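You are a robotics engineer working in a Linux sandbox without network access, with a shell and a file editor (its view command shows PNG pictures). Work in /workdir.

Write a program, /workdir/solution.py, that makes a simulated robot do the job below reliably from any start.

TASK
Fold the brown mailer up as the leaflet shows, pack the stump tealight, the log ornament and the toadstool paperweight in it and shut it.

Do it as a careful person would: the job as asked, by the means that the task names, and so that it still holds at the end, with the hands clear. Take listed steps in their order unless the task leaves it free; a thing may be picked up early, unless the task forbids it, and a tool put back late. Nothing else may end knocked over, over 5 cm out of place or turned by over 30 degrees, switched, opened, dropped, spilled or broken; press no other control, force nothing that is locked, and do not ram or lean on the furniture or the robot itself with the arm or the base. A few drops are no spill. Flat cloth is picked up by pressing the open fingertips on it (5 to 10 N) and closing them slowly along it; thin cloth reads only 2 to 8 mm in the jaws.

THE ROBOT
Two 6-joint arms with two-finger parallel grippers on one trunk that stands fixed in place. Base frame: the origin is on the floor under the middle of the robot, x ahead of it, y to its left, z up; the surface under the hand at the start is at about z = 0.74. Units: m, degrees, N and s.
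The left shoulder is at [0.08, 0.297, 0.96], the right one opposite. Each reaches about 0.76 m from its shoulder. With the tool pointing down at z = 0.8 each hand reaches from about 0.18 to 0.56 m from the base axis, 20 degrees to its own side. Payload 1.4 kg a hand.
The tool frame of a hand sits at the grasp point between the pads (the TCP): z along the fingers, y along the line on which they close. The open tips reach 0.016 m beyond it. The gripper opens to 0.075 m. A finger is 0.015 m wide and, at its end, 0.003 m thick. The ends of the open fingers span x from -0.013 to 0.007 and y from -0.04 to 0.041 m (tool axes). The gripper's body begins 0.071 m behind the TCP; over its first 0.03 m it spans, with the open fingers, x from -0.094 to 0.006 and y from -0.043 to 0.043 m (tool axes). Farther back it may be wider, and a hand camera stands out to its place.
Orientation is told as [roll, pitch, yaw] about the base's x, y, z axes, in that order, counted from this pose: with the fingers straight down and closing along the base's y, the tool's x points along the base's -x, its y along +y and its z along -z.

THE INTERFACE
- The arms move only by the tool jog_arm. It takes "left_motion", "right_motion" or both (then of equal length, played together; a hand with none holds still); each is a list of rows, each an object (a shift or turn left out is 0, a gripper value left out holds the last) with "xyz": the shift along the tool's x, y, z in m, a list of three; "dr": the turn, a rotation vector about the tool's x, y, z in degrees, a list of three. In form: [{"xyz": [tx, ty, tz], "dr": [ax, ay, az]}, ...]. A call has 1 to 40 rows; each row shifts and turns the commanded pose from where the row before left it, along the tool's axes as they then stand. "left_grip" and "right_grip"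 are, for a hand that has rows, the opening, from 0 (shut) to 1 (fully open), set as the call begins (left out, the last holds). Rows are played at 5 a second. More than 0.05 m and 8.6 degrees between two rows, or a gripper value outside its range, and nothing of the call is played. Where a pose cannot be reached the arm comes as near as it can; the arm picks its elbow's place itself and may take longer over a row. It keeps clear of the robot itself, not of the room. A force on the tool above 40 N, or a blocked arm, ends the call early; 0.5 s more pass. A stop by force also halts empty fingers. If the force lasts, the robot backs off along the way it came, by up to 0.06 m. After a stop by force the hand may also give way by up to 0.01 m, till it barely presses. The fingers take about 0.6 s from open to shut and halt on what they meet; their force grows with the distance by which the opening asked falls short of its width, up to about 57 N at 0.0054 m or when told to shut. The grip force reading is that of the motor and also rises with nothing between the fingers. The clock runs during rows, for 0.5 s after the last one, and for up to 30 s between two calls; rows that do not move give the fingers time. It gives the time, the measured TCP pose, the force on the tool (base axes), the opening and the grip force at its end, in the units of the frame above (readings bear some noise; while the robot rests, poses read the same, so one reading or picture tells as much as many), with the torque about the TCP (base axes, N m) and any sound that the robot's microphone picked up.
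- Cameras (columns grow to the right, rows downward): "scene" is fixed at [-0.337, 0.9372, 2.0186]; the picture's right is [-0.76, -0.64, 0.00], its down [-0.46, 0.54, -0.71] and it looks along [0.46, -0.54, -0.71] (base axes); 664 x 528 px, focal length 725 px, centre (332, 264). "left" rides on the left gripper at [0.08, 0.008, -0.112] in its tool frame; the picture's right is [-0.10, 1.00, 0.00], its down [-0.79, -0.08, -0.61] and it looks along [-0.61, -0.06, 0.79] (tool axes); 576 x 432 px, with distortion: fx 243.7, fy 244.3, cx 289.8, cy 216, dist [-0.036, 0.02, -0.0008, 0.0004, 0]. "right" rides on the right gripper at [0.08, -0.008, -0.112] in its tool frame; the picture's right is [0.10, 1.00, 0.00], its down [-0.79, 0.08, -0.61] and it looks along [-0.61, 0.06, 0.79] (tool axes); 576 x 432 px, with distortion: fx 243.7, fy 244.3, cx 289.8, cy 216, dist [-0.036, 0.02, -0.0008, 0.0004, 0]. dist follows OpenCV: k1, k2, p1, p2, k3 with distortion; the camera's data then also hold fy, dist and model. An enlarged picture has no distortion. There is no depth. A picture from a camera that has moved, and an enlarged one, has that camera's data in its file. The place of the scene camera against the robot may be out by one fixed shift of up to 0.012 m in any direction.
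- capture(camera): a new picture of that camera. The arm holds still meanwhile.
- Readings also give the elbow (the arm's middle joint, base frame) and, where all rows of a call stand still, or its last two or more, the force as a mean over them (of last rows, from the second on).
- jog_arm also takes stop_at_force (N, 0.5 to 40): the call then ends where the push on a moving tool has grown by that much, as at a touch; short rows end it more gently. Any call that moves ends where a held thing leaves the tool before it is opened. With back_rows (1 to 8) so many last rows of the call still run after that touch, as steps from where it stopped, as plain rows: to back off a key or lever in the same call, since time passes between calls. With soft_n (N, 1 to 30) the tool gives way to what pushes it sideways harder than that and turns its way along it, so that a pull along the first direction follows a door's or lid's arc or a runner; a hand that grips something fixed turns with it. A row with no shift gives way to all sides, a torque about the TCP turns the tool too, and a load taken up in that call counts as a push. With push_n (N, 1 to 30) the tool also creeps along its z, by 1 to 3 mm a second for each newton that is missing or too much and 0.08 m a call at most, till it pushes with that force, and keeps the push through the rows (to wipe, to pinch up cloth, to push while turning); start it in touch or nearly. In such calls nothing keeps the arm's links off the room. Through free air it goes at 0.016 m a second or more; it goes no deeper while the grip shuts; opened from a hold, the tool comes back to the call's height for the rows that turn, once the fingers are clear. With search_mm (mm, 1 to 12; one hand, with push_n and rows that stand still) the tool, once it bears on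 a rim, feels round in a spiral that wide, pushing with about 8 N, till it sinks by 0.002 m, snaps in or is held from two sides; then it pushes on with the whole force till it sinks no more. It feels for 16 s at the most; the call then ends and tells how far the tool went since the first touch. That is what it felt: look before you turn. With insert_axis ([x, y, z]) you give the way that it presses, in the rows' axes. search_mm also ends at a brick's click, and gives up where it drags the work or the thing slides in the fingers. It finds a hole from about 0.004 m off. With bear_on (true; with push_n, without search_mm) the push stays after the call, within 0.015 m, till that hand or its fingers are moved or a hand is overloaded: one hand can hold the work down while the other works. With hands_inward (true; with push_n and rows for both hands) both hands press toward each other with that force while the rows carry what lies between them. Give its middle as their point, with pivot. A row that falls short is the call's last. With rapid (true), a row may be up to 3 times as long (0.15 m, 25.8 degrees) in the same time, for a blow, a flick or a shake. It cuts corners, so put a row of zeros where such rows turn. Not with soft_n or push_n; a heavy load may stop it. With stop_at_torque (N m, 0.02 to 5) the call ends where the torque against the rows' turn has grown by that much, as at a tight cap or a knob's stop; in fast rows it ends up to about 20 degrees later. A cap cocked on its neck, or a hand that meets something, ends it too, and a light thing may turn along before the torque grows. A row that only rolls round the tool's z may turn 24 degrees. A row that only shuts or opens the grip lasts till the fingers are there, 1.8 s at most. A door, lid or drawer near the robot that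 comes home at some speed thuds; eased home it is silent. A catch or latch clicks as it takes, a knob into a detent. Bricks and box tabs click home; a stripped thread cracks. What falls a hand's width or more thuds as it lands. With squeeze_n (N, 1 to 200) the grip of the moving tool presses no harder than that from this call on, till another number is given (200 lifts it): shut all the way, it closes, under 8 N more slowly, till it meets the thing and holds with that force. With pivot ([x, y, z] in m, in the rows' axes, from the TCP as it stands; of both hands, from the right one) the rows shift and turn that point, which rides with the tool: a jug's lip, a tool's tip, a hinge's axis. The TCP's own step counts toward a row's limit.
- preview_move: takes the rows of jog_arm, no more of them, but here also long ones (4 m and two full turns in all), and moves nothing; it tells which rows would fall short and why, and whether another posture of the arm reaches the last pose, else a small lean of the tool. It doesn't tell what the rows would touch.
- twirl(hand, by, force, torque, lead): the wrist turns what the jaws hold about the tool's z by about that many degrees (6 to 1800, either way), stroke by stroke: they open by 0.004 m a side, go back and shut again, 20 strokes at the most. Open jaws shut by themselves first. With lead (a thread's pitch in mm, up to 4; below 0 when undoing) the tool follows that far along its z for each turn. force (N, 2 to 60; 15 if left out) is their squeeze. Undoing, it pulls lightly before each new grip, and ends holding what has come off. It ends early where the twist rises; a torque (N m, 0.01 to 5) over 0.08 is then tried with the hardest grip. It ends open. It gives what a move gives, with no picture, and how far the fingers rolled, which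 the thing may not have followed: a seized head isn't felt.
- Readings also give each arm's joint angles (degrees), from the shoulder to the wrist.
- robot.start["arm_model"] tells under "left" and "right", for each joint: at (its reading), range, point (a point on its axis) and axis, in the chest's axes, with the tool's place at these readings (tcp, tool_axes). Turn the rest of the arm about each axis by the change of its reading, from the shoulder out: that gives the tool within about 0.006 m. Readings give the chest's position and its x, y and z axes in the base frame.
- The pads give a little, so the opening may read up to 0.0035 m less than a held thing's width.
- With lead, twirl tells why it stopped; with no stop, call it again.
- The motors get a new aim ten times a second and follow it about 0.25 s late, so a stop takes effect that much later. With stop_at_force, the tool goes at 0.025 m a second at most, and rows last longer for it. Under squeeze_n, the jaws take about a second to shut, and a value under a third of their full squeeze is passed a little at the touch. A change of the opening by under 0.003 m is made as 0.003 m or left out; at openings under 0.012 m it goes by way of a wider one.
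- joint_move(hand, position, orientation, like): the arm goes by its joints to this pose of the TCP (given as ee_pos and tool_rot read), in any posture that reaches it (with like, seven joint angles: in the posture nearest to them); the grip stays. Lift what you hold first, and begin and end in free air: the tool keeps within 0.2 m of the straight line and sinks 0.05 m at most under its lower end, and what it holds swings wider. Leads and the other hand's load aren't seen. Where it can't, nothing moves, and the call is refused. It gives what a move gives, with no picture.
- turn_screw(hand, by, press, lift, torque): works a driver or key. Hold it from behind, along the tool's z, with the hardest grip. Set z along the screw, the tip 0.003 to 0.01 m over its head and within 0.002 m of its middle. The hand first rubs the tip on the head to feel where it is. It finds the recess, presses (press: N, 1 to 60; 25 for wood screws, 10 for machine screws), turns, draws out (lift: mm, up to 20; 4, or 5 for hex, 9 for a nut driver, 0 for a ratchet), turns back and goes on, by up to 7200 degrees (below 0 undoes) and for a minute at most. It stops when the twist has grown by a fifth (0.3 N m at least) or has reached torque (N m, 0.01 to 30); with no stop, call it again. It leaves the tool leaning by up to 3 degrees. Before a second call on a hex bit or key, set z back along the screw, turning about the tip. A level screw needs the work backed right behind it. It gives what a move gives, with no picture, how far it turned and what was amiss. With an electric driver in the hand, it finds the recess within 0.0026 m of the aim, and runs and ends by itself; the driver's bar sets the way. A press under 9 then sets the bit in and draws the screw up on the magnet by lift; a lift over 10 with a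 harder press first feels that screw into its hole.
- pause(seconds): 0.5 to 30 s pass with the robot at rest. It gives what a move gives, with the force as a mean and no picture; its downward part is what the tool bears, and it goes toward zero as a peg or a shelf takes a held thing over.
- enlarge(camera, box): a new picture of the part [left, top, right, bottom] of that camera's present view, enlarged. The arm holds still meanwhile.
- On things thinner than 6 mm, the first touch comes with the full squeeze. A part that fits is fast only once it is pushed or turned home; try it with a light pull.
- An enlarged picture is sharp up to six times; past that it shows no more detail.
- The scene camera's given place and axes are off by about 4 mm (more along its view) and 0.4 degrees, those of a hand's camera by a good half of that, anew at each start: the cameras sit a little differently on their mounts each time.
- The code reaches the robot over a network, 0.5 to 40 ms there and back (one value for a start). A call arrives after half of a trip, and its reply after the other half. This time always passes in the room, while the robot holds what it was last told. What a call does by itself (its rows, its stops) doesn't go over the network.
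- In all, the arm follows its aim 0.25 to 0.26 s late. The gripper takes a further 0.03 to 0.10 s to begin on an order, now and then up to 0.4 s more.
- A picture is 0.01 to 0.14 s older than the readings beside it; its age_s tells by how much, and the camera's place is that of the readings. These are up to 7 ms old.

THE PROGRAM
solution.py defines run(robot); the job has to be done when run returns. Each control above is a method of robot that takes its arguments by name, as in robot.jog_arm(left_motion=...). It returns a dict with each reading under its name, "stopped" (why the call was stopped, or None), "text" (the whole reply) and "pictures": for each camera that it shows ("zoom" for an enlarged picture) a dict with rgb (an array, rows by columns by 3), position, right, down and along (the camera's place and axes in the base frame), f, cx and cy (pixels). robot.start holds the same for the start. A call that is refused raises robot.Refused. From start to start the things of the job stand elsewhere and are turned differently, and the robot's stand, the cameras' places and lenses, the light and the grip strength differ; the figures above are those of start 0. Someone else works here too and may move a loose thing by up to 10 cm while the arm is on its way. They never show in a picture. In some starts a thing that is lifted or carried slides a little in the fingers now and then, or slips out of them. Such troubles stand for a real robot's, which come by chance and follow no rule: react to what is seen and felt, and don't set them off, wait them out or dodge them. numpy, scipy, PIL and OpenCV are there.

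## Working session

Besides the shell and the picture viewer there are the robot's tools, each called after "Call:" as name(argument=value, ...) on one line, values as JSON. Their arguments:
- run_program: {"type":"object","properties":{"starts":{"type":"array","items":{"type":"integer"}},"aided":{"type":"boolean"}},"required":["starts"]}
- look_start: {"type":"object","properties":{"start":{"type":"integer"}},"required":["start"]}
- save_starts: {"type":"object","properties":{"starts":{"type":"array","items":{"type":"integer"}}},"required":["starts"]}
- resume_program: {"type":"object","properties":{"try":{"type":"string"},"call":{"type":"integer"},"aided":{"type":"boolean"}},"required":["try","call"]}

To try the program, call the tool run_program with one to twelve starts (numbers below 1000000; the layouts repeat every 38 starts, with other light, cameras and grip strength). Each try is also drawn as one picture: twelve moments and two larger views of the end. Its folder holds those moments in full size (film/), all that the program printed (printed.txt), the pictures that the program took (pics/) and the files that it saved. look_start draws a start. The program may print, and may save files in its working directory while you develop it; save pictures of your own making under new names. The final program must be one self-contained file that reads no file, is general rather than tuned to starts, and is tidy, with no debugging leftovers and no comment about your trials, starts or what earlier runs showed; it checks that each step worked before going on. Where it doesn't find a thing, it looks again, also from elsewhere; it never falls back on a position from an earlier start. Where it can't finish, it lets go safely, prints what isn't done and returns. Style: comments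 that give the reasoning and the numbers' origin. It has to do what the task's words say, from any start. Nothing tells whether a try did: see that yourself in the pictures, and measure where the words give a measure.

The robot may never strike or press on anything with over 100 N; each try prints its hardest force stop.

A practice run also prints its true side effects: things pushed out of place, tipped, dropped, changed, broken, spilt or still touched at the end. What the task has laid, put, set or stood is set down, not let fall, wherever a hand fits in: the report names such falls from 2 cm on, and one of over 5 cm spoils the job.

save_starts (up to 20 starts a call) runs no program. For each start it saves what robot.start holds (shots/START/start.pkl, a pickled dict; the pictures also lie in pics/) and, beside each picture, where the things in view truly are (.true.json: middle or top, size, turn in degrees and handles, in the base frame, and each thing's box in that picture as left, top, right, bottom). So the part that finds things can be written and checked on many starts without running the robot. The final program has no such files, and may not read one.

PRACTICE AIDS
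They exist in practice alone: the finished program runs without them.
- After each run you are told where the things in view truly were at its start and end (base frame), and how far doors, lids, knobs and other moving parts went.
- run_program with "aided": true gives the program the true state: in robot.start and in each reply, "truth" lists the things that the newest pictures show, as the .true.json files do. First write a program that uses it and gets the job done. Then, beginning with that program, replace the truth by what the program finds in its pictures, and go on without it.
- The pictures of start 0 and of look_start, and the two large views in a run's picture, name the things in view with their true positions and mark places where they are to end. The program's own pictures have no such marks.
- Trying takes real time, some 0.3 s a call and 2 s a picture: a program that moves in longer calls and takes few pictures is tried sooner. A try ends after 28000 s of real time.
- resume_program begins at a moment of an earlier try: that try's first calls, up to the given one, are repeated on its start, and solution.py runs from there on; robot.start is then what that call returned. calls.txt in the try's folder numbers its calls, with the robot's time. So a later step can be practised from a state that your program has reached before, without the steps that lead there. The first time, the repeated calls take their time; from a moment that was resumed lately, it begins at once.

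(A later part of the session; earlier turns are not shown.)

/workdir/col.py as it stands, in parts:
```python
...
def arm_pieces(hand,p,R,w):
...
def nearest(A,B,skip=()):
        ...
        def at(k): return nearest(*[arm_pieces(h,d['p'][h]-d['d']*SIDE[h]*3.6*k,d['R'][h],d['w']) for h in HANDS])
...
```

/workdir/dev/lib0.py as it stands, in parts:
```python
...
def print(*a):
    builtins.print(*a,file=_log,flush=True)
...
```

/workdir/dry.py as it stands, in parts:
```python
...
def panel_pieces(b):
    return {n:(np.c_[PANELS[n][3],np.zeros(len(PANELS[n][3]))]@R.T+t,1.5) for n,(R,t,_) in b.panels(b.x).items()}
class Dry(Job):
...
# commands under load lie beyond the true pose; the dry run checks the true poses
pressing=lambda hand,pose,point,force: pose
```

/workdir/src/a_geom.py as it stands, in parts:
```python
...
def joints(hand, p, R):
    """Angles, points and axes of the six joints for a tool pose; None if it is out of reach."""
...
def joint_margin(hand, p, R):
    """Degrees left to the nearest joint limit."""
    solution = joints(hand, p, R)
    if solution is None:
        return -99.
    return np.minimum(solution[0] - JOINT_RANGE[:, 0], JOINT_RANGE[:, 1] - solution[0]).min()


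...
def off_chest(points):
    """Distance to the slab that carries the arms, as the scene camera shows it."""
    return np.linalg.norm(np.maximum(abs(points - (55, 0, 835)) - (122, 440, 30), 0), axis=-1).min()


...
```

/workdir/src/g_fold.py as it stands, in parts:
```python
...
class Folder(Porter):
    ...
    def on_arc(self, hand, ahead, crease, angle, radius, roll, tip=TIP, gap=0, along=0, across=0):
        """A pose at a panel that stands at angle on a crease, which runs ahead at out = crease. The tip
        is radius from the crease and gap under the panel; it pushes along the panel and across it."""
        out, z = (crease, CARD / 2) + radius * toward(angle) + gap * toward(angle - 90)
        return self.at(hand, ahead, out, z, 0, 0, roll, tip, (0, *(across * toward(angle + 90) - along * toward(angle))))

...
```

```bash
cd /workdir; awk '/MARK inner_walls/{f=1} /TRY roll the inner walls down 2/{f=0} f' runs/054_start22/log.txt | cut -c1-200; echo; cat runs/045_start22/log.txt | cut -c1-200 | head -90
```

```text
MARK inner_walls 253 408s
TRY roll the inner walls down 0 253
  411s front_clamped:254 L (-71,60,95)>(-72,61,94) F(3,-2,0) w39.9 | F:69 B:64 fe+:89 o+:41 t+:6 i+:20 fe-:89 be-:86 o-:33 t-:5 i-:31 (409,2,-90,0)
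  413s front_clamped:255 L (-54,45,27)>(-54,43,27) F(3,-1,-1) w39.9 | F:70 B:64 fe+:89 o+:41 t+:6 i+:20 fe-:89 be-:86 o-:33 t-:5 i-:31 (410,2,-90,0)
  415s front_clamped:256 L (-54,45,27)>(-52,43,28) F(0,0,-1) w2.1 | F:90 B:66 fe+:89 o+:40 t+:6 i+:20 fe-:89 be-:86 o-:32 t-:5 i-:31 (411,2,-90,0)
  417s front_clamped:257 L (-100,88,-21)>(-53,47,25) F(2,-2,-21) w2.1 | F:90 B:66 fe+:89 o+:40 t+:6 i+:20 fe-:89 be-:86 o-:32 t-:5 i-:31 (411,2,-90,0)
  421s straighten_back:258 R (130,105,108)>(131,103,111) F(2,-1,0) w0.0 | F:90 B:67 be+:80 fe-:89 be-:86 o-:32 t-:5 i-:31 (411,2,-90,0)
  422s straighten_back:259 R (46,105,108)>(55,107,110) F(-4,0,0) w0.0 | base:2 F:92 B:91 be+:86 w+:13 o+:39 t+:6 i+:20 fe-:89 be-:86 o-:32 t-:5 (410,2,-90,2)
  424s straighten_back:260 R (20,190,135)>(20,189,133) F(-3,-1,1) w0.0 | F:90 B:82 fe+:89 t+:6 i+:20 fe-:89 be-:86 o-:32 t-:5 i-:31 (410,2,-90,0)
  426s crease_top:261 R (0,154,60)>(0,154,58) F(-1,-1,0) w0.0 | F:90 fe+:89 be+:80 o+:39 t+:6 i+:20 fe-:89 be-:86 o-:32 t-:5 (410,2,-90,0)
  428s crease_top:262 R (-8,77,73)>(-4,86,75) F(0,-5,-3) w0.0 | F:90 fe+:94 be+:91 o+:91 t+:18 i+:31 fe-:89 be-:86 o-:32 t-:5 (411,2,-90,0)
  429s crease_top:263 R (-16,73,63)>(-4,79,74) F(0,-4,-4) w0.0 | F:90 fe+:100 be+:92 o+:91 t+:34 i+:35 fe-:89 be-:86 o-:32 t-:5 (411,2,-90,0)
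  430s crease_top:264 R (-32,76,33)>(-10,69,60) F(0,-1,-3) w0.0 | F:90 fe+:91 be+:91 o+:90 t+:56 i+:57 fe-:89 be-:86 o-:32 t-:5 (411,2,-90,0)
  431s crease_top:265 R (-53,88,-3)>(-11,68,56) F(0,-3,-15) w0.0 | F:90 fe+:94 be+:93 o+:91 t+:70 i+:42 fe-:89 be-:86 o-:32 t-:5 (411,2,-90,0)
  432s crease_top:266 R (-81,106,-35)>(-13,69,49) F(2,-6,-24) w0.0 | F:90 fe+:106 be+:96 o+:91 t+:76 i+:42 fe-:89 be-:86 o-:32 t-:5 (411,2,-90,0)
  436s crease_top:267 R (0,215,100)>(0,215,99) F(1,1,0) w0.0 | F:90 B:82 fe+:90 o+:50 t+:39 i+:26 fe-:89 be-:86 o-:32 t-:5 i-:31 (411,2,-90,0)
  437s roll_side:268 R (0,166,75)>(3,165,75) F(-1,-1,0) w57.7 | F:90 fe+:90 be+:80 o+:50 t+:39 i+:26 fe-:89 be-:86 o-:32 t-:5 (411,2,-90,0)
  441s roll_side:269 R (-9,109,19)>(0,95,29) F(0,2,-3) w57.7 | F:90 fe+:90 be+:89 o+:88 t+:73 i+:74 fe-:89 be-:86 o-:32 t-:5 (411,2,-90,0)
  442s roll_side:270 R (-6,98,12)>(1,86,16) F(-1,1,-1) w40.3 | F:90 B:80 fe+:90 be+:89 o+:89 t+:70 i+:88 fe-:89 be-:86 o-:32 t-:5 (411,2,-90,0)
  446s roll_side:271 R (-6,98,12)>(1,94,16) F(0,-1,-2) w13.6 | F:90 B:81 fe+:90 be+:90 o+:90 t+:66 i+:114 fe-:89 be-:86 o-:32 t-:5 (411,2,-90,0)
  447s roll_side:272 L (-111,85,-28)>(-53,46,26) F(0,-4,-25) w2.1 | F:90 B:81 fe+:90 be+:90 o+:90 t+:65 i+:114 fe-:89 be-:86 o-:32 t-:5 (411,2,-90,0)
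  449s roll_side:273 R (-23,149,1)>(1,99,15) F(0,6,-6) w13.6 | F:90 B:81 fe+:90 be+:90 o+:90 t+:65 i+:114 fe-:89 be-:86 o-:32 t-:5 (411,2,-90,0)
  450s roll_side:274 R (-26,154,0)>(0,106,11) F(0,6,-3) w26.9 | F:90 B:82 fe+:90 be+:90 o+:90 t+:66 i+:114 fe-:89 be-:86 o-:32 t-:5 (411,2,-90,0)
  452s roll_side:275 R (-40,170,-9)>(-3,108,8) F(2,6,-7) w26.9 | F:90 B:82 fe+:90 be+:90 o+:90 t+:66 i+:114 fe-:89 be-:86 o-:32 t-:5 (410,0,-91,0)
  453s roll_side:276 R (-51,181,-16)>(-3,109,7) F(2,6,-11) w26.9 | F:90 B:82 fe+:90 be+:90 o+:90 t+:66 i+:114 fe-:89 be-:86 o-:32 t-:5 (410,0,-91,0)
  454s roll_side:277 R (-61,186,-23)>(-4,110,6) F(2,7,-13) w26.9 | F:90 B:82 fe+:90 be+:90 o+:90 t+:66 i+:114 fe-:89 be-:86 o-:32 t-:5 (410,0,-91,0)
  455s roll_side:278 R (0,98,16)>(-1,96,12) F(-2,3,2) w26.6 | F:90 B:82 fe+:90 be+:90 o+:90 t+:64 i+:110 fe-:89 be-:86 o-:32 t-:5 (410,-1,-91,0)
  456s roll_side:279 L (-100,88,-21)>(-52,45,26) F(2,2,-18) w2.1 | F:90 B:82 fe+:90 be+:90 o+:90 t+:64 i+:110 fe-:89 be-:86 o-:32 t-:5 (410,-1,-91,0)
  457s roll_side:280 R (0,90,18)>(0,84,16) F(-2,2,0) w34.7 | F:90 B:82 fe+:90 be+:89 o+:88 t+:57 i+:97 fe-:89 be-:86 o-:32 t-:5 (410,-1,-91,0)
  458s roll_side:281 R (-4,91,85)>(-8,90,81) F(1,0,1) w34.7 | F:90 fe+:90 be+:81 o+:52 t+:40 i+:68 fe-:89 be-:86 o-:32 t-:5 (411,-1,-91,0)
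  461s roll_side:282 R (-4,91,85)>(-6,91,83) F(-1,1,0) w0.0 | F:90 fe+:90 be+:80 o+:52 t+:40 i+:68 fe-:89 be-:86 o-:32 t-:5 (411,-1,-91,0)
  462s roll_side:283 R (-4,89,64)>(-2,88,69) F(0,0,-3) w0.0 | F:90 fe+:90 be+:80 o+:50 t+:43 i+:74 fe-:89 be-:86 o-:32 t-:5 (411,-1,-91,0)
  464s roll_side:284 R (-71,127,5)>(-5,73,59) F(0,2,-16) w0.0 | F:90 B:84 fe+:89 be+:126 o+:69 t+:37 i+:79 fe-:89 be-:86 o-:32 (411,-1,-91,0)
  467s roll_side:285 R (-40,190,140)>(-41,190,136) F(-1,0,0) w0.0 | F:90 B:81 fe+:89 t+:39 i+:68 fe-:89 be-:86 o-:32 t-:5 i-:31 (411,-1,-91,0)
  469s front_clamped:286 L (-54,45,27)>(-53,40,27) F(1,-1,-1) w2.1 | F:90 B:81 fe+:89 t+:39 i+:68 fe-:89 be-:86 o-:32 t-:5 i-:31 (411,-1,-91,0)
  470s front_clamped:287 L (-54,45,27)>(-53,42,27) F(0,0,0) w30.1 | F:85 B:81 fe+:89 t+:39 i+:68 fe-:89 be-:86 o-:32 t-:5 i-:31 (411,-1,-91,0)
  472s front_clamped:288 L (-50,170,140)>(-49,167,138) F(-3,0,0) w30.1 | fe+:89 o+:52 t+:39 i+:68 fe-:89 be-:86 o-:32 t-:5 i-:31 (411,-1,-91,0)
  473s stand_by:289 L (-41,200,150)>(-41,198,150) F(1,0,1) w30.1 R (-39,200,150)>(-39,201,149) F(2,-1,2) w0.0 | fe+:89 be+:80 o+:52 t+:39 i+:68 fe-:89 o-:32 t-:5 i-:31 (411,-1,-91,0)
SEE 290  0.50 0.40 0.43 (424,1,-91) moved (1,-3,-1) o+=50/52 | err t+:8 i+:-14
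TRY roll the inner walls down 1 292
  476s front_clamped:293 L (-57,60,95)>(-60,63,93) F(3,-3,0) w40.3 | F:85 t+:39 i+:68 fe-:89 be-:86 o-:32 t-:5 i-:31 (411,-1,-91,0)
  478s front_clamped:294 L (-54,45,27)>(-54,46,28) F(2,-1,-1) w40.3 | F:85 B:81 fe+:89 t+:39 i+:68 fe-:89 be-:86 o-:32 t-:5 i-:31 (411,-1,-91,0)
  480s front_clamped:295 L (-54,45,27)>(-54,45,27) F(0,0,0) w2.1 | F:90 B:79 fe+:89 t+:39 i+:67 fe-:89 be-:86 o-:31 t-:5 i-:31 (410,-1,-91,0)
  482s front_clamped:296 L (-100,88,-21)>(-55,49,25) F(1,-2,-18) w2.1 | F:90 B:79 fe+:89 t+:39 i+:67 fe-:89 be-:86 o-:31 t-:5 i-:31 (410,-1,-91,0)
  486s straighten_back:297 R (130,105,108)>(132,103,112) F(2,-1,-1) w0.0 | F:90 B:79 be+:80 fe-:89 be-:86 o-:31 t-:5 i-:31 (410,-1,-91,0)
  487s straighten_back:298 R (46,105,108)>(57,106,111) F(-4,-1,-2) w0.0 | base:3 F:92 lid:4 be+:86 w+:10 o+:50 t+:39 i+:68 fe-:89 be-:86 o-:31 t-:5 (410,-1,-91,3)
  490s straighten_back:299 R (20,190,135)>(20,189,131) F(-2,0,0) w0.0 | F:90 B:82 fe+:89 t+:39 i+:68 fe-:89 be-:86 o-:31 t-:5 i-:31 (410,-1,-91,0)
  491s crease_top:300 R (0,117,67)>(2,118,68) F(0,-1,-2) w0.0 | F:90 fe+:89 be+:80 o+:50 t+:39 i+:68 fe-:89 be-:86 o-:31 t-:5 (410,-1,-91,0)
  493s crease_top:301 R (-7,77,43)>(4,71,62) F(1,-1,-6) w0.0 | F:90 fe+:89 be+:125 o+:72 t+:44 i+:71 fe-:89 be-:86 o-:31 t-:5 (410,-1,-91,0)
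  494s crease_top:302 R (-16,73,63)>(-9,73,66) F(-1,1,0) w0.0 | F:90 fe+:89 be+:94 o+:60 t+:44 i+:73 fe-:89 be-:86 o-:31 t-:5 (410,-1,-91,0)
  495s crease_top:303 R (-32,76,33)>(-10,66,61) F(0,0,-6) w0.0 | F:90 fe+:89 be+:110 o+:68 t+:44 i+:73 fe-:89 be-:86 o-:31 t-:5 (410,-1,-91,0)
  496s crease_top:304 R (-53,88,-3)>(-10,63,56) F(-2,3,-11) w0.0 | F:90 B:90 fe+:89 be+:125 o+:74 t+:40 i+:77 fe-:89 be-:86 o-:31 (410,-1,-91,0)
  497s crease_top:305 R (-81,107,-35)>(-12,61,51) F(1,-1,-21) w0.0 | F:90 B:92 fe+:89 be+:132 o+:77 t+:36 i+:81 fe-:89 be-:87 o-:31 (410,-1,-91,0)
  501s crease_top:306 R (0,215,100)>(-2,215,98) F(1,1,-1) w0.0 | F:90 B:82 o+:51 t+:40 i+:68 fe-:88 be-:86 o-:31 t-:5 i-:31 (410,-1,-91,0)
  502s roll_side:307 R (0,166,75)>(-1,165,73) F(0,0,0) w57.7 | F:90 fe+:89 be+:80 o+:51 t+:40 i+:68 fe-:88 be-:86 o-:31 t-:5 (410,-1,-91,0)
  506s roll_side:308 R (-9,109,19)>(2,76,40) F(0,2,-4) w58.4 | F:90 B:87 fe+:89 be+:119 o+:83 t+:30 i+:86 fe-:88 be-:86 o-:31 (410,-1,-91,0)
  507s roll_side:309 R (-6,98,12)>(2,72,34) F(6,-1,-11) w55.3 | F:90 B:91 fe+:95 be+:131 o+:91 t+:13 i+:103 fe-:88 be-:86 o-:31 (410,-1,-91,0)
  510s roll_side:310 R (-6,98,12)>(3,73,34) F(5,1,-10) w54.6 | F:90 B:91 fe+:90 be+:127 o+:90 t+:8 i+:109 fe-:88 be-:86 o-:31 (410,-1,-91,0)
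!! WITHDRAW ['act:1972', 'lock_side:1621', 'roll_side:1599', 'pinch:860']
  512s withdraw:311 L (-55,48,25)>(-54,45,27) F(0,0,0) w2.1 R (3,73,34)>(3,72,35) F(0,0,-1) w54.6 | F:90 B:91 fe+:90 be+:126 o+:90 t+:8 i+:109 fe-:88 be-:86 o-:31 (410,-1,-91,0)
  513s withdraw:312 L (-55,48,25)>(-54,46,26) F(0,-1,0) w22.0 R (3,73,34)>(3,72,35) F(0,0,-1) w74.5 | F:85 B:82 fe+:90 be+:86 o+:71 t+:23 i+:68 fe-:88 be-:86 o-:31 (411,8,-91,0)
  514s withdraw:313 L (-55,48,55)>(-57,47,52) F(0,-1,1) w22.0 R (3,73,64)>(0,74,59) F(-2,0,1) w74.5 | F:85 B:81 fe+:89 be+:82 o+:57 t+:23 i+:67 fe-:88 be-:86 o-:32 (410,16,-92,0)
  516s stand_by:314 L (-44,199,150)>(-44,197,148) F(2,-1,1) w22.0 R (-36,201,150)>(-38,200,146) F(0,1,0) w74.5 | fe+:89 o+:50 t+:24 i+:67 fe-:88 be-:86 o-:32 t-:5 i-:31 (410,16,-93,0)
  517s stand_by:315 L (-44,199,150)>(-43,197,148) F(1,0,0) w22.0 R (-36,201,150)>(-38,200,146) F(0,1,0) w74.5 | fe+:89 o+:50 t+:24 i+:67 fe-:88 be-:86 o-:32 t-:5 i-:31 (410,16,-93,0)
SEE 316  0.42 0.31 0.62 (424,17,-93) moved (0,16,-2) o+=48/50 | err t+:16 i+:-11

289s clamp:163 L (-66,60,95)>(-66,66,96) F(2,0,0) w40 | fe-:89 inner-:24 front:68 top-:7 outer-:40 inner+:27 be-:80 top+:6 back:63 outer+:33 fe+:89 (411,-4,-90,0)
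290s clamp:164 L (-54,45,27)>(-54,45,28) F(2,-1,-1) w40 | fe-:89 front:69 outer-:40 top-:7 be-:80 inner+:27 inner-:24 back:63 fe+:89 top+:6 be+:86 outer+:33 (412,-4,-90,0)
293s clamp:165 | fe-:89 front:89 outer-:40 top-:7 be-:80 inner+:27 inner-:24 back:65 fe+:89 top+:6 be+:86 (413,-3,-90,0)
295s brace:166 L (-100,89,-21)>(-53,49,26) F(3,-3,-19) w2 | fe-:89 front:89 outer-:40 top-:7 be-:80 inner+:27 inner-:24 back:65 fe+:89 top+:6 be+:86 (413,-3,-90,0)
297s upright:167 R (130,105,108)>(133,107,114) F(-1,0,0) w0 | fe-:89 front:89 outer-:40 top-:7 be-:80 inner-:24 be+:86 back:66 inner+:27 (413,-3,-90,0)
299s upright:168 R (46,105,108)>(56,107,111) F(-3,0,1) w0 | wing+:12 fe-:89 front:91 inner+:27 outer-:38 be-:87 be+:86 top+:6 top-:7 outer+:33 back:91 inner-:24 (413,-3,-90,2)
301s upright:169 R (20,190,135)>(23,190,134) F(2,1,0) w0 | fe-:89 front:89 outer-:38 inner+:27 be-:80 top-:7 inner-:24 top+:6 back:84 fe+:89 (413,-3,-90,0)
302s crease_top:170 R (0,154,60)>(1,155,61) F(-1,-1,1) w0 | inner+:28 top+:7 fe-:89 front:89 outer+:35 outer-:38 fe+:89 be+:86 be-:80 top-:7 inner-:24 (413,-3,-90,0)
304s crease_top:171 R (-8,78,76)>(-1,82,78) F(1,-4,0) w0 | top+:13 inner+:37 fe-:89 front:89 outer+:90 fe+:90 be+:90 outer-:38 be-:80 top-:7 inner-:24 (413,-3,-90,0)
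305s crease_top:172 R (-16,73,63)>(-1,77,75) F(0,-3,-4) w0 | top+:21 inner+:49 fe-:89 front:89 outer+:90 fe+:92 be+:91 outer-:38 be-:80 top-:7 inner-:24 (413,-3,-90,0)
306s crease_top:173 R (-32,75,33)>(-7,69,60) F(-1,1,-7) w0 | top+:48 inner+:65 fe+:90 outer+:90 fe-:89 front:89 be+:90 outer-:38 be-:80 top-:7 back:84 (413,-3,-90,0)
308s crease_top:174 R (-52,87,-2)>(-8,67,53) F(0,0,-13) w0 | top+:88 inner+:34 fe+:90 outer+:90 fe-:89 front:89 be+:90 outer-:38 be-:80 top-:7 back:84 (413,-3,-90,0)
309s crease_top:175 R (-80,105,-34)>(-11,67,50) F(2,-3,-23) w0 | top+:90 inner+:32 fe+:90 outer+:90 fe-:89 front:89 be+:90 outer-:38 be-:80 top-:7 back:84 (413,-3,-90,0)
312s crease_top:176 R (0,215,100)>(1,215,100) F(1,1,0) w0 | fe-:89 front:89 outer-:38 be-:80 top-:7 top+:48 inner-:24 inner+:31 back:84 outer+:50 fe+:89 (413,-3,-90,0)
MARK top+ 176
313s roll_side:177 R (0,166,75)>(3,165,77) F(-1,0,0) w58 | fe-:89 front:89 top+:48 inner+:31 outer-:38 outer+:50 be-:80 top-:7 fe+:89 be+:86 inner-:24 (413,-3,-90,0)
318s roll_side:178 R (-9,109,20)>(1,89,33) F(1,2,-1) w58 | inner+:76 top+:64 outer+:86 fe+:89 fe-:89 be+:89 front:89 outer-:37 be-:80 top-:7 back:87 (413,-3,-90,0)
318s roll_side:179 R (-6,98,12)>(1,90,17) F(2,-2,-2) w40 | outer+:89 inner+:76 fe+:89 top+:87 be+:89 fe-:89 front:89 outer-:37 be-:80 top-:7 back:86 (413,-3,-90,0)
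323s roll_side:180 | outer+:90 inner+:111 fe+:90 top+:69 be+:90 fe-:89 front:89 outer-:37 be-:80 top-:7 back:86 (413,-3,-90,0)
324s brace:181 L (-111,86,-29)>(-53,48,26) F(0,-6,-25) w2 | outer+:90 inner+:111 fe+:90 top+:69 be+:90 fe-:89 front:89 outer-:37 be-:80 top-:7 back:86 (413,-3,-90,0)
326s roll_side:182 R (-23,148,1)>(1,97,16) F(1,5,-4) w13 | outer+:90 inner+:111 fe+:90 top+:69 be+:90 fe-:89 front:89 outer-:37 be-:80 top-:7 back:86 (413,-3,-90,0)
327s roll_side:183 R (-26,154,0)>(0,104,14) F(1,5,-4) w27 | outer+:90 inner+:106 fe+:90 top+:74 be+:90 fe-:89 front:89 outer-:37 be-:80 top-:7 back:86 (413,-3,-90,0)
329s roll_side:184 R (-40,170,-8)>(0,105,11) F(1,5,-5) w27 | outer+:90 inner+:105 fe+:90 top+:75 be+:90 fe-:89 front:89 outer-:37 be-:80 top-:7 back:86 (413,-4,-90,0)
330s roll_side:185 R (-52,181,-16)>(-3,108,7) F(0,8,-10) w27 | outer+:90 inner+:104 fe+:90 top+:76 be+:90 fe-:89 front:89 outer-:37 be-:80 top-:7 back:86 (413,-6,-91,0)
330s roll_side:186 R (-61,185,-23)>(-3,108,7) F(1,7,-13) w27 | outer+:90 inner+:104 fe+:90 top+:76 be+:90 fe-:89 front:89 outer-:37 be-:80 top-:7 back:86 (413,-6,-91,0)
332s roll_side:187 R (0,98,16)>(3,96,13) F(2,0,2) w26 | outer+:90 inner+:103 fe+:90 top+:76 be+:90 fe-:89 front:89 outer-:37 be-:80 top-:7 back:86 (413,-6,-91,0)
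333s brace:188 L (-100,89,-21)>(-52,48,26) F(2,-1,-18) w2 | outer+:90 inner+:103 fe+:90 top+:76 be+:90 fe-:89 front:89 outer-:37 be-:80 top-:7 back:86 (413,-6,-91,0)
334s roll_side:189 R (0,90,18)>(1,90,17) F(-1,2,1) w35 | inner+:103 outer+:90 fe+:90 top+:76 be+:90 fe-:89 front:89 outer-:37 be-:80 top-:7 back:85 (413,-6,-91,0)
335s roll_side:190 R (-4,91,85)>(-3,90,83) F(0,0,2) w35 | top+:76 fe-:89 front:89 inner+:103 outer+:90 fe+:90 be+:90 outer-:37 be-:80 top-:7 (413,-6,-91,0)
338s roll_side:191 | top+:76 fe-:89 front:89 inner+:103 outer+:90 fe+:90 be+:90 outer-:37 be-:80 top-:7 (413,-6,-91,0)
339s roll_side:192 R (-4,89,64)>(-1,87,68) F(2,-1,-1) w0 | top+:76 fe-:89 inner+:103 outer+:90 front:89 fe+:90 be+:90 outer-:37 be-:80 top-:7 (413,-6,-91,0)
   #193 jog_arm 8 heard: click, click
341s roll_side:193 R (-71,127,6)>(-7,89,60) F(0,0,-20) w0 | top+:94 fe-:89 inner+:86 outer+:90 fe+:90 front:89 be+:90 outer-:36 be-:81 top-:7 (413,-6,-91,0)
344s roll_side:194 R (-40,190,140)>(-38,189,140) F(-2,1,0) w0 | fe-:89 front:89 outer-:36 be-:81 top-:7 inner-:24 back:87 top+:93 fe+:90 (413,-6,-91,0)
MARK side+ 194
   need 80 {'inner+': None} fe-:89 front:89 outer-:36 be-:81 top-:7 inner-:24 back:87 top+:93 fe+:90
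346s brace:196 L (-54,45,27)>(-52,43,28) F(2,-1,0) w2 | fe-:89 front:89 outer-:36 be-:81 top-:7 inner-:24 back:87 top+:93 fe+:90 (413,-6,-91,0)
347s unclamp:197 | fe-:89 front:89 outer-:36 be-:81 top-:7 inner-:24 back:87 top+:93 fe+:90 (413,-6,-91,0)
348s unclamp:198 L (-50,170,140)>(-51,171,139) F(0,0,2) w30 | inner-:24 top-:7 top+:93 fe-:89 outer-:36 fe+:90 outer+:90 inner+:87 be-:81 be+:89 (413,-6,-91,0)
351s clamp:199 R (-57,60,95)>(-56,61,97) F(0,1,0) w40 | top+:93 fe+:90 inner+:87 outer+:90 inner-:24 front:89 be+:89 top-:7 fe-:89 (413,-6,-91,0)
352s clamp:200 R (-54,45,27)>(-52,44,30) F(1,-2,0) w40 | fe+:90 front:89 inner+:87 top+:93 outer+:90 be+:89 inner-:24 back:87 top-:7 (413,-6,-91,0)
355s clamp:201 | fe+:90 front:90 inner+:87 top+:93 outer+:90 be+:89 inner-:23 back:87 top-:7 (414,-5,-91,0)
357s brace:202 R (-100,90,-21)>(-52,48,26) F(2,-2,-20) w2 | fe+:90 front:90 inner+:87 top+:93 outer+:90 be+:89 inner-:23 back:87 top-:7 (414,-6,-91,0)
360s crease_top:203 L (0,154,60)>(0,156,61) F(-1,-1,0) w0 | inner-:24 top-:7 fe+:90 front:90 inner+:87 top+:93 outer+:90 outer-:37 fe-:89 be-:81 be+:89 (414,-5,-91,0)
362s crease_top:204 L (-8,78,76)>(-4,85,78) F(1,-2,-2) w0 | top-:14 inner-:31 fe+:90 front:90 outer-:90 fe-:90 inner+:87 top+:93 outer+:90 be-:90 be+:90 (414,-5,-91,0)
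363s crease_top:205 L (-16,73,63)>(-4,81,74) F(1,-5,-5) w0 | top-:26 inner-:43 fe+:90 front:90 outer-:90 fe-:90 inner+:87 top+:93 outer+:90 be-:90 be+:90 (414,-5,-91,0)
364s crease_top:206 L (-32,75,33)>(-11,70,59) F(1,-1,-4) w0 | top-:69 inner-:44 fe-:90 outer-:90 fe+:90 front:90 be-:90 inner+:87 top+:93 outer+:90 be+:90 (414,-5,-91,0)
365s crease_top:207 L (-52,86,-2)>(-11,70,53) F(3,-4,-15) w0 | top-:99 inner-:24 fe-:90 outer-:90 fe+:90 front:90 be-:92 inner+:87 top+:93 outer+:90 be+:90 (414,-5,-90,0)
366s crease_top:208 L (-80,104,-34)>(-12,72,49) F(3,-9,-24) w0 | top-:99 inner-:24 fe-:90 outer-:90 fe+:90 front:90 be-:92 inner+:87 top+:93 outer+:90 be+:90 (414,-6,-90,0)
370s crease_top:209 L (0,215,100)>(0,218,100) F(2,0,1) w0 | fe+:90 front:90 inner+:87 top+:93 outer+:90 be+:90 top-:54 back:88 inner-:24 (414,-5,-90,0)
371s roll_side:210 L (0,166,75)>(2,168,75) F(-1,1,-1) w58 | fe+:90 front:90 top-:54 inner+:87 top+:93 outer+:90 inner-:24 outer-:50 be+:90 fe-:89 be-:85 (414,-5,-90,0)
375s roll_side:211 L (-9,109,20)>(0,96,27) F(2,-1,-3) w58 | outer-:88 fe-:89 top-:88 inner-:63 be-:89 fe+:90 front:90 inner+:87 top+:93 outer+:90 be+:90 (414,-5,-90,0)
376s roll_side:212 L (-6,97,12)>(2,88,19) F(-1,0,-1) w40 | inner-:61 outer-:89 fe-:89 top-:98 be-:89 fe+:90 front:90 inner+:87 top+:93 outer+:90 be+:90 back:88 (414,-5,-90,0)
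380s roll_side:213 | inner-:105 outer-:90 fe-:92 top-:69 be-:92 fe+:90 front:90 inner+:87 top+:93 outer+:90 be+:90 (414,-6,-91,0)
380s brace:214 R (-111,87,-29)>(-53,45,26) F(0,-7,-26) w2 | outer-:90 inner-:109 fe-:90 top-:71 be-:90 fe+:90 front:90 inner+:87 top+:93 outer+:90 be+:90 (414,-6,-91,0)
382s roll_side:215 L (-23,148,1)>(3,98,19) F(1,4,-4) w13 | outer-:90 inner-:109 fe-:90 top-:71 be-:90 fe+:90 front:90 inner+:87 top+:93 outer+:90 be+:90 (414,-6,-91,0)
   #216 jog_arm 5 heard: click, click
384s roll_side:216 L (-26,153,0)>(2,104,16) F(-1,6,-3) w27 | outer-:90 inner-:100 fe-:90 top-:80 be-:90 fe+:90 front:90 inner+:87 top+:93 outer+:90 be+:90 (414,-5,-91,0)
385s roll_side:217 L (-40,169,-9)>(2,106,14) F(-1,7,-5) w27 | outer-:90 inner-:100 fe-:90 top-:80 be-:90 fe+:90 front:90 inner+:87 top+:93 outer+:90 be+:90 (414,-5,-91,0)
386s roll_side:218 L (-52,180,-16)>(-1,110,10) F(1,7,-8) w27 | outer-:90 inner-:100 fe-:90 top-:81 be-:90 fe+:90 front:90 inner+:87 top+:93 outer+:90 be+:90 (414,-2,-90,0)
387s roll_side:219 L (-62,184,-23)>(-2,111,9) F(1,8,-12) w27 | outer-:90 inner-:100 fe-:90 top-:81 be-:90 fe+:90 front:90 inner+:87 top+:93 outer+:90 be+:90 (414,-2,-90,0)
388s roll_side:220 L (0,98,16)>(0,100,12) F(2,-3,0) w26 | outer-:90 inner-:99 fe-:90 top-:81 be-:90 fe+:90 front:90 inner+:87 top+:93 outer+:90 be+:90 (414,-2,-90,0)
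389s brace:221 R (-100,90,-21)>(-53,44,26) F(0,-1,-15) w2 | outer-:90 inner-:99 fe-:90 top-:81 be-:90 fe+:90 front:90 inner+:87 top+:93 outer+:90 be+:90 (414,-2,-90,0)
390s roll_side:222 L (0,90,18)>(0,91,16) F(-4,1,1) w35 | inner-:99 outer-:90 fe-:90 top-:81 be-:90 fe+:90 front:90 inner+:87 top+:93 outer+:90 be+:90 (414,-2,-90,0)
391s roll_side:223 L (-4,91,85)>(-4,94,82) F(-1,0,1) w35 | top-:81 fe+:90 front:90 inner-:99 inner+:87 outer-:90 fe-:90 top+:93 outer+:90 be-:90 be+:90 (414,-2,-90,0)
394s roll_side:224 | top-:81 fe+:90 front:90 inner+:87 inner-:99 outer-:90 top+:93 outer+:90 fe-:90 be-:90 be+:90 (414,-2,-90,0)
395s roll_side:225 L (-4,89,64)>(-2,90,67) F(0,0,0) w0 | top-:81 fe+:90 inner-:99 outer-:90 front:90 fe-:90 inner+:87 be-:90 top+:93 outer+:90 be+:90 (414,-2,-90,0)
397s roll_side:226 L (-72,126,5)>(-6,93,62) F(0,0,-19) w0 | top-:95 fe+:90 inner-:86 outer-:90 fe-:90 front:90 be-:90 inner+:87 top+:93 outer+:90 be+:90 (414,-2,-90,0)
400s roll_side:227 L (-40,190,140)>(-39,192,139) F(-1,0,0) w0 | fe+:90 front:90 inner+:87 top+:93 outer+:90 be+:90 back:89 top-:94 fe-:90 (414,-1,-90,0)
402s brace:228 R (-54,45,27)>(-51,41,29) F(0,1,0) w2 | fe+:90 front:90 inner+:87 top+:93 outer+:90 be+:90 back:89 fe-:90 top-:94 (413,-2,-90,0)
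403s unclamp:229 | fe+:90 front:90 inner+:87 outer+:90 top+:93 be+:90 back:89 top-:94 fe-:90 (413,-2,-90,0)
404s unclamp:230 R (-50,170,140)>(-47,169,140) F(-3,0,0) w30 | top+:93 top-:94 fe+:90 outer+:90 fe-:90 inner+:87 outer-:90 inner-:86 be+:90 be-:90 (413,-2,-90,0)
MARK sides 231
```

```bash
cd /workdir; for s in 22 25; do awk '/TRY fold the back wall/{f=1} /MARK all_ears|SEE 138/{f=0} f' runs/054_start$s/log.txt | cut -c1-190; echo; done; grep -A8 'SEE 72' runs/054_start22/log.txt | cut -c1-190
```

```text
TRY fold the back wall up 0 133
  164s back_wall:134 L (0,32,18)>(-1,33,20) F(1,0,0) w0.0 | base:2 F:21 B:14 (381,25,-177,2)
  168s back_wall:135 L (-33,73,-72)>(0,35,3) F(1,-2,-20) w0.0 | F:21 B:14 (381,25,-177,0)
  171s back_wall:136 R (0,250,12)>(0,250,11) F(-3,-2,0) w0.0 | F:21 B:14 (381,25,-177,0)
  176s back_wall:137 R (-1,46,52)>(2,53,60) F(3,-3,-3) w0.0 | F:21 B:92 (381,25,-177,0)
  178s back_wall:138 R (-4,26,34)>(-1,32,39) F(3,-3,-3) w0.0 | F:21 B:121 (381,25,-177,0)
  179s overbend:139 R (-7,16,22)>(-1,22,33) F(-2,-4,-4) w0.0 | F:21 B:136 be+:-2 be-:-2 (381,25,-177,0)
  180s overbend:140 R (-13,16,4)>(-1,20,29) F(2,-5,-9) w0.0 | F:21 B:141 be+:-11 be-:-11 (381,25,-177,0)
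  181s overbend:141 R (-19,24,-18)>(-1,18,24) F(1,-8,-15) w0.0 | F:21 B:146 be+:-26 be-:-26 (381,25,-177,0)
  182s overbend:142 R (-25,33,-36)>(-2,17,22) F(1,-7,-18) w0.0 | F:21 B:150 lid:-6 be+:-40 be-:-40 (381,25,-177,0)
  185s overbend:143 R (0,72,43)>(1,71,41) F(-1,0,1) w0.0 | F:21 B:82 be+:-18 be-:-18 (381,25,-177,0)
  187s back_wall:144 R (0,200,100)>(-1,199,98) F(-3,-1,1) w0.0 | F:21 B:81 be+:-18 be-:-18 (381,25,-177,0)
  189s back_wall:145 L (0,100,60)>(-2,97,58) F(0,0,2) w0.0 | F:21 B:81 be+:-18 (381,24,-177,0)
  191s stand_by:146 L (-29,252,150)>(-27,252,148) F(0,-1,0) w0.0 R (-51,248,150)>(-51,249,150) F(-2,0,0) w0.0 | F:21 B:81 be+:-18 be-:-18 (381,24,-177,0)
SEE 147  0.48 0.49 0.36 (394,26,-177) moved (0,1,0) B=82/81 be+=-29/-18 be-=-15/-18 | err be+:-11
TRY fold the front wall up 0 149
  198s front_wall:150 R (30,20,18)>(29,20,21) F(2,-1,-1) w0.0 L (-30,150,60)>(-30,151,62) F(0,0,0) w0.0 | F:21 B:81 be+:-18 be-:-18 (381,24,-177,0)
  202s front_wall:151 R (-31,59,-64)>(24,20,1) F(-1,-1,-23) w0.0 | F:21 B:81 be+:-18 be-:-18 (381,24,-177,0)
  203s front_wall:152 L (-30,99,7)>(-28,100,9) F(0,-2,-2) w0.0 | F:21 B:81 be+:-18 be-:-18 (381,24,-177,0)
  207s front_wall:153 L (-33,25,40)>(-31,31,41) F(2,-4,-2) w0.0 | F:122 B:81 be+:-18 be-:-18 (381,24,-177,0)
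  208s overbend:154 L (-36,18,24)>(-31,21,34) F(-1,-5,-5) w0.0 | F:138 B:81 fe+:-5 be+:-18 fe-:-5 be-:-18 (381,24,-177,0)
  209s overbend:155 L (-40,18,7)>(-31,19,30) F(2,-8,-10) w0.0 | F:143 B:81 fe+:-15 be+:-18 fe-:-15 be-:-18 (381,24,-177,0)
  210s overbend:156 L (-46,24,-13)>(-31,17,26) F(1,-9,-16) w0.0 | F:148 B:81 fe+:-30 be+:-18 fe-:-30 be-:-18 (381,24,-177,0)
  211s overbend:157 L (-51,32,-30)>(-31,15,21) F(-1,-7,-16) w0.0 | F:156 B:81 fe+:-57 be+:-18 fe-:-57 be-:-18 (381,24,-177,0)
  214s overbend:158 L (-30,72,43)>(-30,72,40) F(-1,0,0) w0.0 | F:85 B:81 fe+:-34 be+:-18 fe-:-34 be-:-18 (381,24,-177,0)
  216s front_wall:159 L (0,230,140)>(1,227,138) F(0,1,1) w0.0 | F:85 B:81 fe+:-34 be+:-18 fe-:-34 be-:-18 (381,24,-177,0)
  218s front_wall:160 R (30,-10,80)>(28,-7,76) F(4,-2,0) w0.0 | F:85 B:81 fe+:-34 fe-:-34 be-:-18 (381,24,-177,0)
  224s stand_by:161 L (-29,252,150)>(-26,250,150) F(-1,0,0) w0.0 R (-51,248,150)>(-52,250,152) F(-2,1,-1) w0.0 | F:85 B:81 fe+:-34 be+:-18 fe-:-34 be-:-18 (381,24,-177,0)
SEE 162  0.47 0.40 0.38 (394,26,-177) moved (0,-1,0) F=81/85 fe+=-33/-34 fe-=-28/-34 | err be+:-12 fe-:6
  229s shift_box:165 R (30,-62,80)>(30,-61,79) F(5,-5,1) w39.9 | F:85 B:81 fe+:-34 fe-:-34 be-:-18 (381,24,-177,0)
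  231s shift_box:166 R (30,-54,30)>(27,-52,24) F(-3,3,0) w39.9 | F:85 B:81 fe+:-34 be+:-18 fe-:-34 be-:-18 (381,24,-177,0)
  234s shift_box:167 R (30,-54,30)>(29,-52,27) F(-1,1,0) w2.4 | F:89 B:79 fe+:-34 fe-:-34 be-:-18 (381,25,-177,0)
  238s shift_box:168 R (-28,-6,30)>(-26,-5,30) F(-2,3,1) w2.4 | base:2 F:88 B:78 fe+:-34 fe-:-34 be-:-18 (408,3,-90,2)
  239s shift_box:169 R (-28,-6,30)>(-27,-4,28) F(-1,1,0) w30.4 | F:85 B:78 fe+:-34 fe-:-34 be-:-18 (408,3,-90,0)
  240s shift_box:170 R (-54,-30,100)>(-54,-27,96) F(0,-1,1) w30.4 | F:85 B:78 fe+:-34 fe-:-34 be-:-18 (408,3,-90,0)
  242s stand_by:171 L (-40,200,150)>(-39,201,150) F(0,0,0) w0.0 R (-40,200,150)>(-38,200,148) F(1,0,1) w30.4 | fe+:-34 fe-:-34 be-:-18 (408,3,-90,0)
SEE 172  0.57 0.59 0.65 (421,3,-91) moved (1,3,-1)  | err be+:-11

TRY fold the back wall up 0 99
  114s back_wall:100 R (0,32,18)>(-1,34,19) F(0,0,-2) w0.0 | F:21 B:14 (385,-30,-5,1)
  118s back_wall:101 R (-32,74,-69)>(-2,35,1) F(0,-3,-20) w0.0 | F:21 B:14 (385,-30,-5,0)
  121s back_wall:102 L (0,250,12)>(-2,251,8) F(-2,0,1) w0.0 | F:21 B:14 (385,-30,-5,0)
  126s back_wall:103 L (-1,46,52)>(0,51,60) F(0,-2,-3) w0.0 | F:21 B:93 (385,-30,-5,0)
  128s back_wall:104 L (-4,26,34)>(0,25,46) F(1,-1,-4) w0.0 | F:21 B:123 (385,-30,-5,0)
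  129s overbend:105 L (-7,15,22)>(-1,15,38) F(1,-3,-6) w0.0 | F:21 B:137 be+:-4 be-:-4 (385,-30,-5,0)
  130s overbend:106 L (-13,16,4)>(-1,12,34) F(0,-4,-9) w0.0 | F:21 B:142 be+:-14 be-:-14 (385,-30,-5,0)
  131s overbend:107 L (-19,23,-18)>(-1,10,29) F(2,-5,-13) w0.0 | F:21 B:147 be+:-27 be-:-27 (385,-30,-5,0)
  132s overbend:108 L (-25,33,-35)>(-1,9,26) F(0,-5,-17) w0.0 | F:21 B:150 lid:-5 be+:-38 be-:-38 (385,-30,-5,0)
  135s overbend:109 L (0,72,43)>(0,71,39) F(1,1,1) w0.0 | F:21 B:81 be+:-19 be-:-19 (385,-30,-5,0)
  136s back_wall:110 L (0,200,100)>(-2,199,95) F(3,1,0) w0.0 | F:21 B:81 be+:-19 be-:-19 (385,-30,-5,0)
  138s back_wall:111 R (0,100,60)>(-4,99,59) F(-1,0,2) w0.0 | F:21 B:81 be-:-19 (385,-30,-5,0)
  141s stand_by:112 L (-60,246,150)>(-60,245,149) F(-1,-1,0) w0.0 R (-19,252,150)>(-19,252,149) F(-1,1,1) w0.0 | F:21 B:81 be+:-19 be-:-19 (385,-30,-5,0)
SEE 113  0.61 0.51 0.68 (384,-31,-5) moved (0,-1,0) B=82/81 be+=-17/-19 be-=-17/-19 | err 
TRY fold the front wall up 0 115
  147s front_wall:116 L (30,20,18)>(29,18,21) F(1,1,0) w0.0 R (-30,150,60)>(-31,151,61) F(0,0,-1) w0.0 | F:21 B:81 be+:-19 be-:-19 (385,-30,-5,0)
  151s front_wall:117 L (-32,58,-63)>(24,19,1) F(-1,0,-22) w0.0 | F:21 B:81 be+:-19 be-:-19 (385,-30,-5,0)
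  153s front_wall:118 R (-30,99,7)>(-29,99,9) F(-1,0,0) w0.0 | F:21 B:81 be+:-19 be-:-19 (385,-30,-5,0)
  156s front_wall:119 R (-32,25,41)>(-32,30,43) F(-3,-3,-1) w0.0 | F:120 B:80 be+:-19 be-:-19 (385,-30,-5,0)
  157s overbend:120 R (-35,18,25)>(-32,20,34) F(0,-4,-4) w0.0 | F:136 B:80 fe+:-3 be+:-19 fe-:-3 be-:-19 (385,-30,-5,0)
!! #121 jog_arm 2 right hand out of reach, approached as far as the arm can: row 1 (row 1: the arm would meet the other arm; short by 0.006 m and 1.0 degrees)
  158s overbend:121 R (-32,20,34)>(-32,20,34) F(-2,-2,-3) w0.0 | F:137 B:80 fe+:-4 be+:-19 fe-:-4 be-:-19 (385,-30,-5,0)
!! WITHDRAW ['front_wall:1459', 'overbend:1427', 'move:1944', 'move:813']
!! #122 jog_arm 9 left hand out of reach, approached as far as the arm can: row 1 (row 1: the arm would meet the other arm; short by 0.013 m and 2.0 degrees)
  159s withdraw:122 L (25,19,2)>(25,19,2) F(1,0,-23) w0.0 R (-32,20,34)>(-32,20,34) F(-2,-4,-4) w0.0 | F:137 B:80 fe+:-4 be+:-19 fe-:-4 be-:-19 (385,-30,-5,0)
  161s withdraw:123 L (25,19,2)>(25,18,2) F(1,-1,-21) w18.8 R (-32,20,34)>(-31,20,39) F(0,-1,-2) w20.0 | F:133 B:80 be+:-19 be-:-19 (385,-30,-5,0)
!! #124 jog_arm 2 right hand out of reach, approached as far as the arm can: row 1 (row 1: the arm would meet the other arm; short by 0.007 m and 2.0 degrees)
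  162s withdraw:124 L (24,19,3)>(24,19,3) F(-1,1,-14) w19.2 R (-32,20,39)>(-32,20,39) F(-1,-1,-1) w20.0 | F:133 B:80 be+:-19 be-:-19 (385,-30,-5,0)
  168s stand_by:125 L (-61,246,150)>(-82,262,138) F(-1,0,1) w20.0 R (-19,252,150)>(-18,250,150) F(-1,0,0) w20.0 | F:76 B:72 be+:-15 be-:-16 (384,1,-8,0)
  169s stand_by:126 L (-61,246,150)>(-82,262,138) F(-1,0,0) w20.0 R (-19,252,150)>(-18,250,150) F(0,0,0) w20.0 | F:76 B:72 be+:-15 be-:-16 (384,1,-8,0)
SEE 127  0.42 0.42 0.48 (383,1,-8) moved (-1,31,-3) F=73/76 fe+=-2/-1 fe-=1/-1 | err B:9
  175s shift_box:130 L (30,-69,80)>(10,-51,61) F(0,1,-10) w40.8 | F:76 B:146 lid:4 tuck:-52 be+:-22 (388,12,-6,0)
  176s shift_box:131 L (30,-54,30)>(9,-54,51) F(0,6,-23) w43.2 | F:76 B:151 lid:3 tuck:-59 be+:-35 (388,12,-6,0)
  183s shift_box:132 L (30,-54,30)>(10,-59,43) F(1,6,-21) w43.2 | F:66 B:162 lid:-9 tuck:-59 be+:-77 be-:-77 (389,12,-6,0)
!! WITHDRAW ['bring:1815', 'shift_box:1362', 'pinch:860']
  184s withdraw:133 L (10,-59,43)>(8,-58,45) F(-3,4,-14) w42.4 R (-1,282,150)>(-2,282,150) F(1,-1,0) w20.0 | F:66 B:162 lid:-9 tuck:-58 be+:-76 be-:-76 (388,13,-6,0)
  185s withdraw:134 L (10,-59,43)>(-5,-50,27) F(-2,2,-12) w62.8 R (-1,282,150)>(-2,282,150) F(-1,0,0) w40.0 | F:34 B:161 lid:9 tuck:-59 be+:-76 be-:-76 (380,36,-7,0)
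  186s withdraw:135 L (10,-59,73)>(-20,-36,39) F(3,-3,-4) w62.4 R (-1,282,180)>(-2,281,178) F(0,0,1) w40.0 | F:55 B:157 lid:5 tuck:-42 be+:-67 be-:-67 (367,52,-7,0)
  191s stand_by:136 L (-73,242,150)>(-94,257,143) F(-3,0,-1) w62.4 R (-6,253,150)>(-6,253,152) F(0,-1,0) w40.0 | F:58 B:96 tuck:-31 be-:-42 (379,34,-16,0)
  192s stand_by:137 L (-73,242,150)>(-95,257,143) F(-1,0,0) w62.4 R (-6,253,150)>(-6,253,152) F(0,0,0) w40.0 | F:58 B:96 tuck:-31 be-:-42 (379,34,-16,0)

SEE 72  0.74 0.69 0.72 (418,5,-101) moved (0,0,0)  | err 
  81s slide_blank:75 L (-82,112,17)>(-83,112,19) F(-2,0,1) w36.0 R (85,0,17)>(88,1,22) F(0,0,-1) w0.0 |  (407,4,-101,0)
  82s slide_blank:76 L (-82,112,5)>(-82,112,10) F(3,-2,-3) w20.6 R (85,0,5)>(88,1,9) F(0,0,-1) w0.0 |  (407,3,-101,0)
  84s slide_blank:77 L (-93,117,-4)>(-83,115,5) F(2,-1,-7) w0.0 R (75,12,-15)>(86,2,4) F(-1,-1,-6) w0.0 |  (407,2,-101,0)
  87s slide_blank:78 L (62,126,-7)>(62,126,6) F(6,-2,-6) w0.0 R (-35,73,-14)>(-4,56,5) F(-4,1,-3) w0.0 |  (376,5,-144,0)
  89s slide_blank:79 L (65,127,93)>(65,127,90) F(-2,0,1) w0.0 R (-12,59,93)>(-10,60,91) F(-1,0,1) w0.0 |  (376,5,-145,0)
  91s stand_by:80 L (-40,250,150)>(-38,248,150) F(-2,0,1) w0.0 R (-40,250,150)>(-40,248,149) F(0,-1,0) w0.0 |  (376,5,-145,0)
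SEE 81  0.61 0.44 0.58 (388,6,-145) moved (-7,-29,35)  | err 
  95s slide_blank:84 L (60,85,17)>(60,84,20) F(-1,0,-1) w0.0 R (60,240,17)>(61,243,22) F(-1,0,-1) w0.0 |  (376,5,-145,0)
```

```bash
cd /workdir; python3 col.py | cut -c1-250; cat > t2.py <<'E'
exec(open('dry.py').read().replace("pressing=lambda hand,pose,point,force: pose",""))
s=Dry(385,-30,-5,{'back':81,'front':21}); s.lid_hand,s.front_hand='left','right'
def gap(hold,push):
    A=arm_pieces('left',*hold,0); B=arm_pieces('right',*push,0); d=nearest(A,B)
    return '%.0f %s/%s w%.0f'%(*d,np.linalg.norm(joints('left',*hold)[1][4]-joints('right',*push)[1][4]))
for ah,out,lean,roll,F,lane in ((30,20,20,0,22,-30),(30,20,20,0,12,-30),(50,20,20,0,22,-30),(60,20,10,0,22,-40),(-40,20,15,0,22,35),(-50,20,15,0,22,45),(30,25,20,8,22,-30),(60,25,20,8,22,-40)):
    hold=s.at('left',ah,out,5,0,lean,roll,force=(0,-1,-F)); o=[]
    for a,f,r in ((125,4.5,55),(140,7,45),(150,10,45),(168,17,45),(168,17,55)):
        o.append(gap(hold,s.on_arc('right',lane,54,a,48,r,gap=3,across=f)))
    t=s.at('left',ah,out,5,0,lean,roll); A=arm_pieces('left',*t,0)
    print((ah,out,lean,roll,F,lane),o,nearest(A,panel_pieces(s.belief),skip=('tip+','tip-')),round(joint_margin('left',*hold)),round(min(off_chest(v)-r for k,(v,r) in A.items() if k not in('upper','fore'))))
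E
python3 t2.py
```

```text
j5/root open [0]
j6/nub [22]
j6/plate [-30, -11, 4, 10, 10, 47]
j6/root [-3, -3, 63]
j6/root open [-10, -7, 15]
l4/plate [-7]
nub/plate [38, 48]
nub/root open [15]
plate/plate [0, 0, 0, 0, 0, 7, 9, 20, 42]
plate/root [0, 0, 0, 0, 0, 43]
plate/root open [0, 7]
plate/stick [-5]
plate/tip [0, 0, 23]
root/root [0, 0, 0, 0]
root/stick [-4]
root/tip [0]
root/tip open [0, 0, 1, 15]
the arm would meet the other armTrue [53]
the arm would meet the robot's bodyTrue [81, 95, 100, 109, 110, 110, 122, 130, 136, 147, 157, 172, 172, 176, 177, 196, 255]
tip/tip [0]
free [-58, -57, -57, -56, -54, -54, -53, -53, -52, -51, -51, -51, -51, -49, -49, -49, -49, -49, -49, -48, -48, -48, -47, -47, -47, -46, -45, -45, -45, -45, -44, -44, -44, -44, -44, -44, -42, -42, -42, -42, -42, -40, -39, -39, -39, -38, -38, -38, -37,
(30, 20, 20, 0, 22, -30) ['28 plate/tip+ w213', '21 plate/tip+ w185', '24 plate/tip+ w178', '51 plate/plate w178', '58 plate/tip+ w200'] (np.float64(2.479330002760842), 'plate', 'lid') 56 93
(30, 20, 20, 0, 12, -30) ['16 plate/tip+ w203', '14 plate/tip+ w172', '22 plate/tip+ w168', '39 plate/plate w173', '52 plate/plate w199'] (np.float64(2.479330002760842), 'plate', 'lid') 57 93
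(50, 20, 20, 0, 22, -30) ['29 plate/tip+ w212', '20 plate/tip+ w184', '23 plate/tip+ w177', '52 plate/tip+ w177', '56 plate/tip+ w199'] (np.float64(2.4793300027608427), 'plate', 'lid') 53 113
(60, 20, 10, 0, 22, -40) ['44 plate/tip+ w214', '35 plate/tip+ w188', '33 plate/tip+ w182', '51 plate/tip+ w184', '56 plate/tip+ w205'] (np.float64(3.244315368467891), 'plate', 'lid') 36 142
(-40, 20, 15, 0, 22, 35) ['37 plate/tip+ w249', '33 plate/tip+ w223', '36 plate/tip+ w217', '48 plate/plate w214', '61 plate/plate w234'] (np.float64(1.504259835292487), 'j5', 'tuck') 58 32
(-50, 20, 15, 0, 22, 45) ['52 plate/tip+ w260', '48 plate/tip+ w235', '49 plate/tip+ w229', '55 plate/plate w225', '66 plate/plate w245'] (np.float64(2.2940335206765994), 'j5', 'tuck') 59 22
(30, 25, 20, 8, 22, -30) ['52 plate/tip+ w246', '45 plate/tip+ w217', '46 plate/tip+ w211', '76 plate/tip+ w210', '79 plate/tip+ w233'] (np.float64(-25.131569181978637), 'j5', 'tuck') 63 94
(60, 25, 20, 8, 22, -40) ['52 plate/tip+ w244', '44 plate/tip+ w216', '46 plate/tip+ w210', '73 plate/tip+ w210', '76 plate/tip+ w232'] (np.float64(-23.853680621015677), 'j5', 'tuck') 59 124
```

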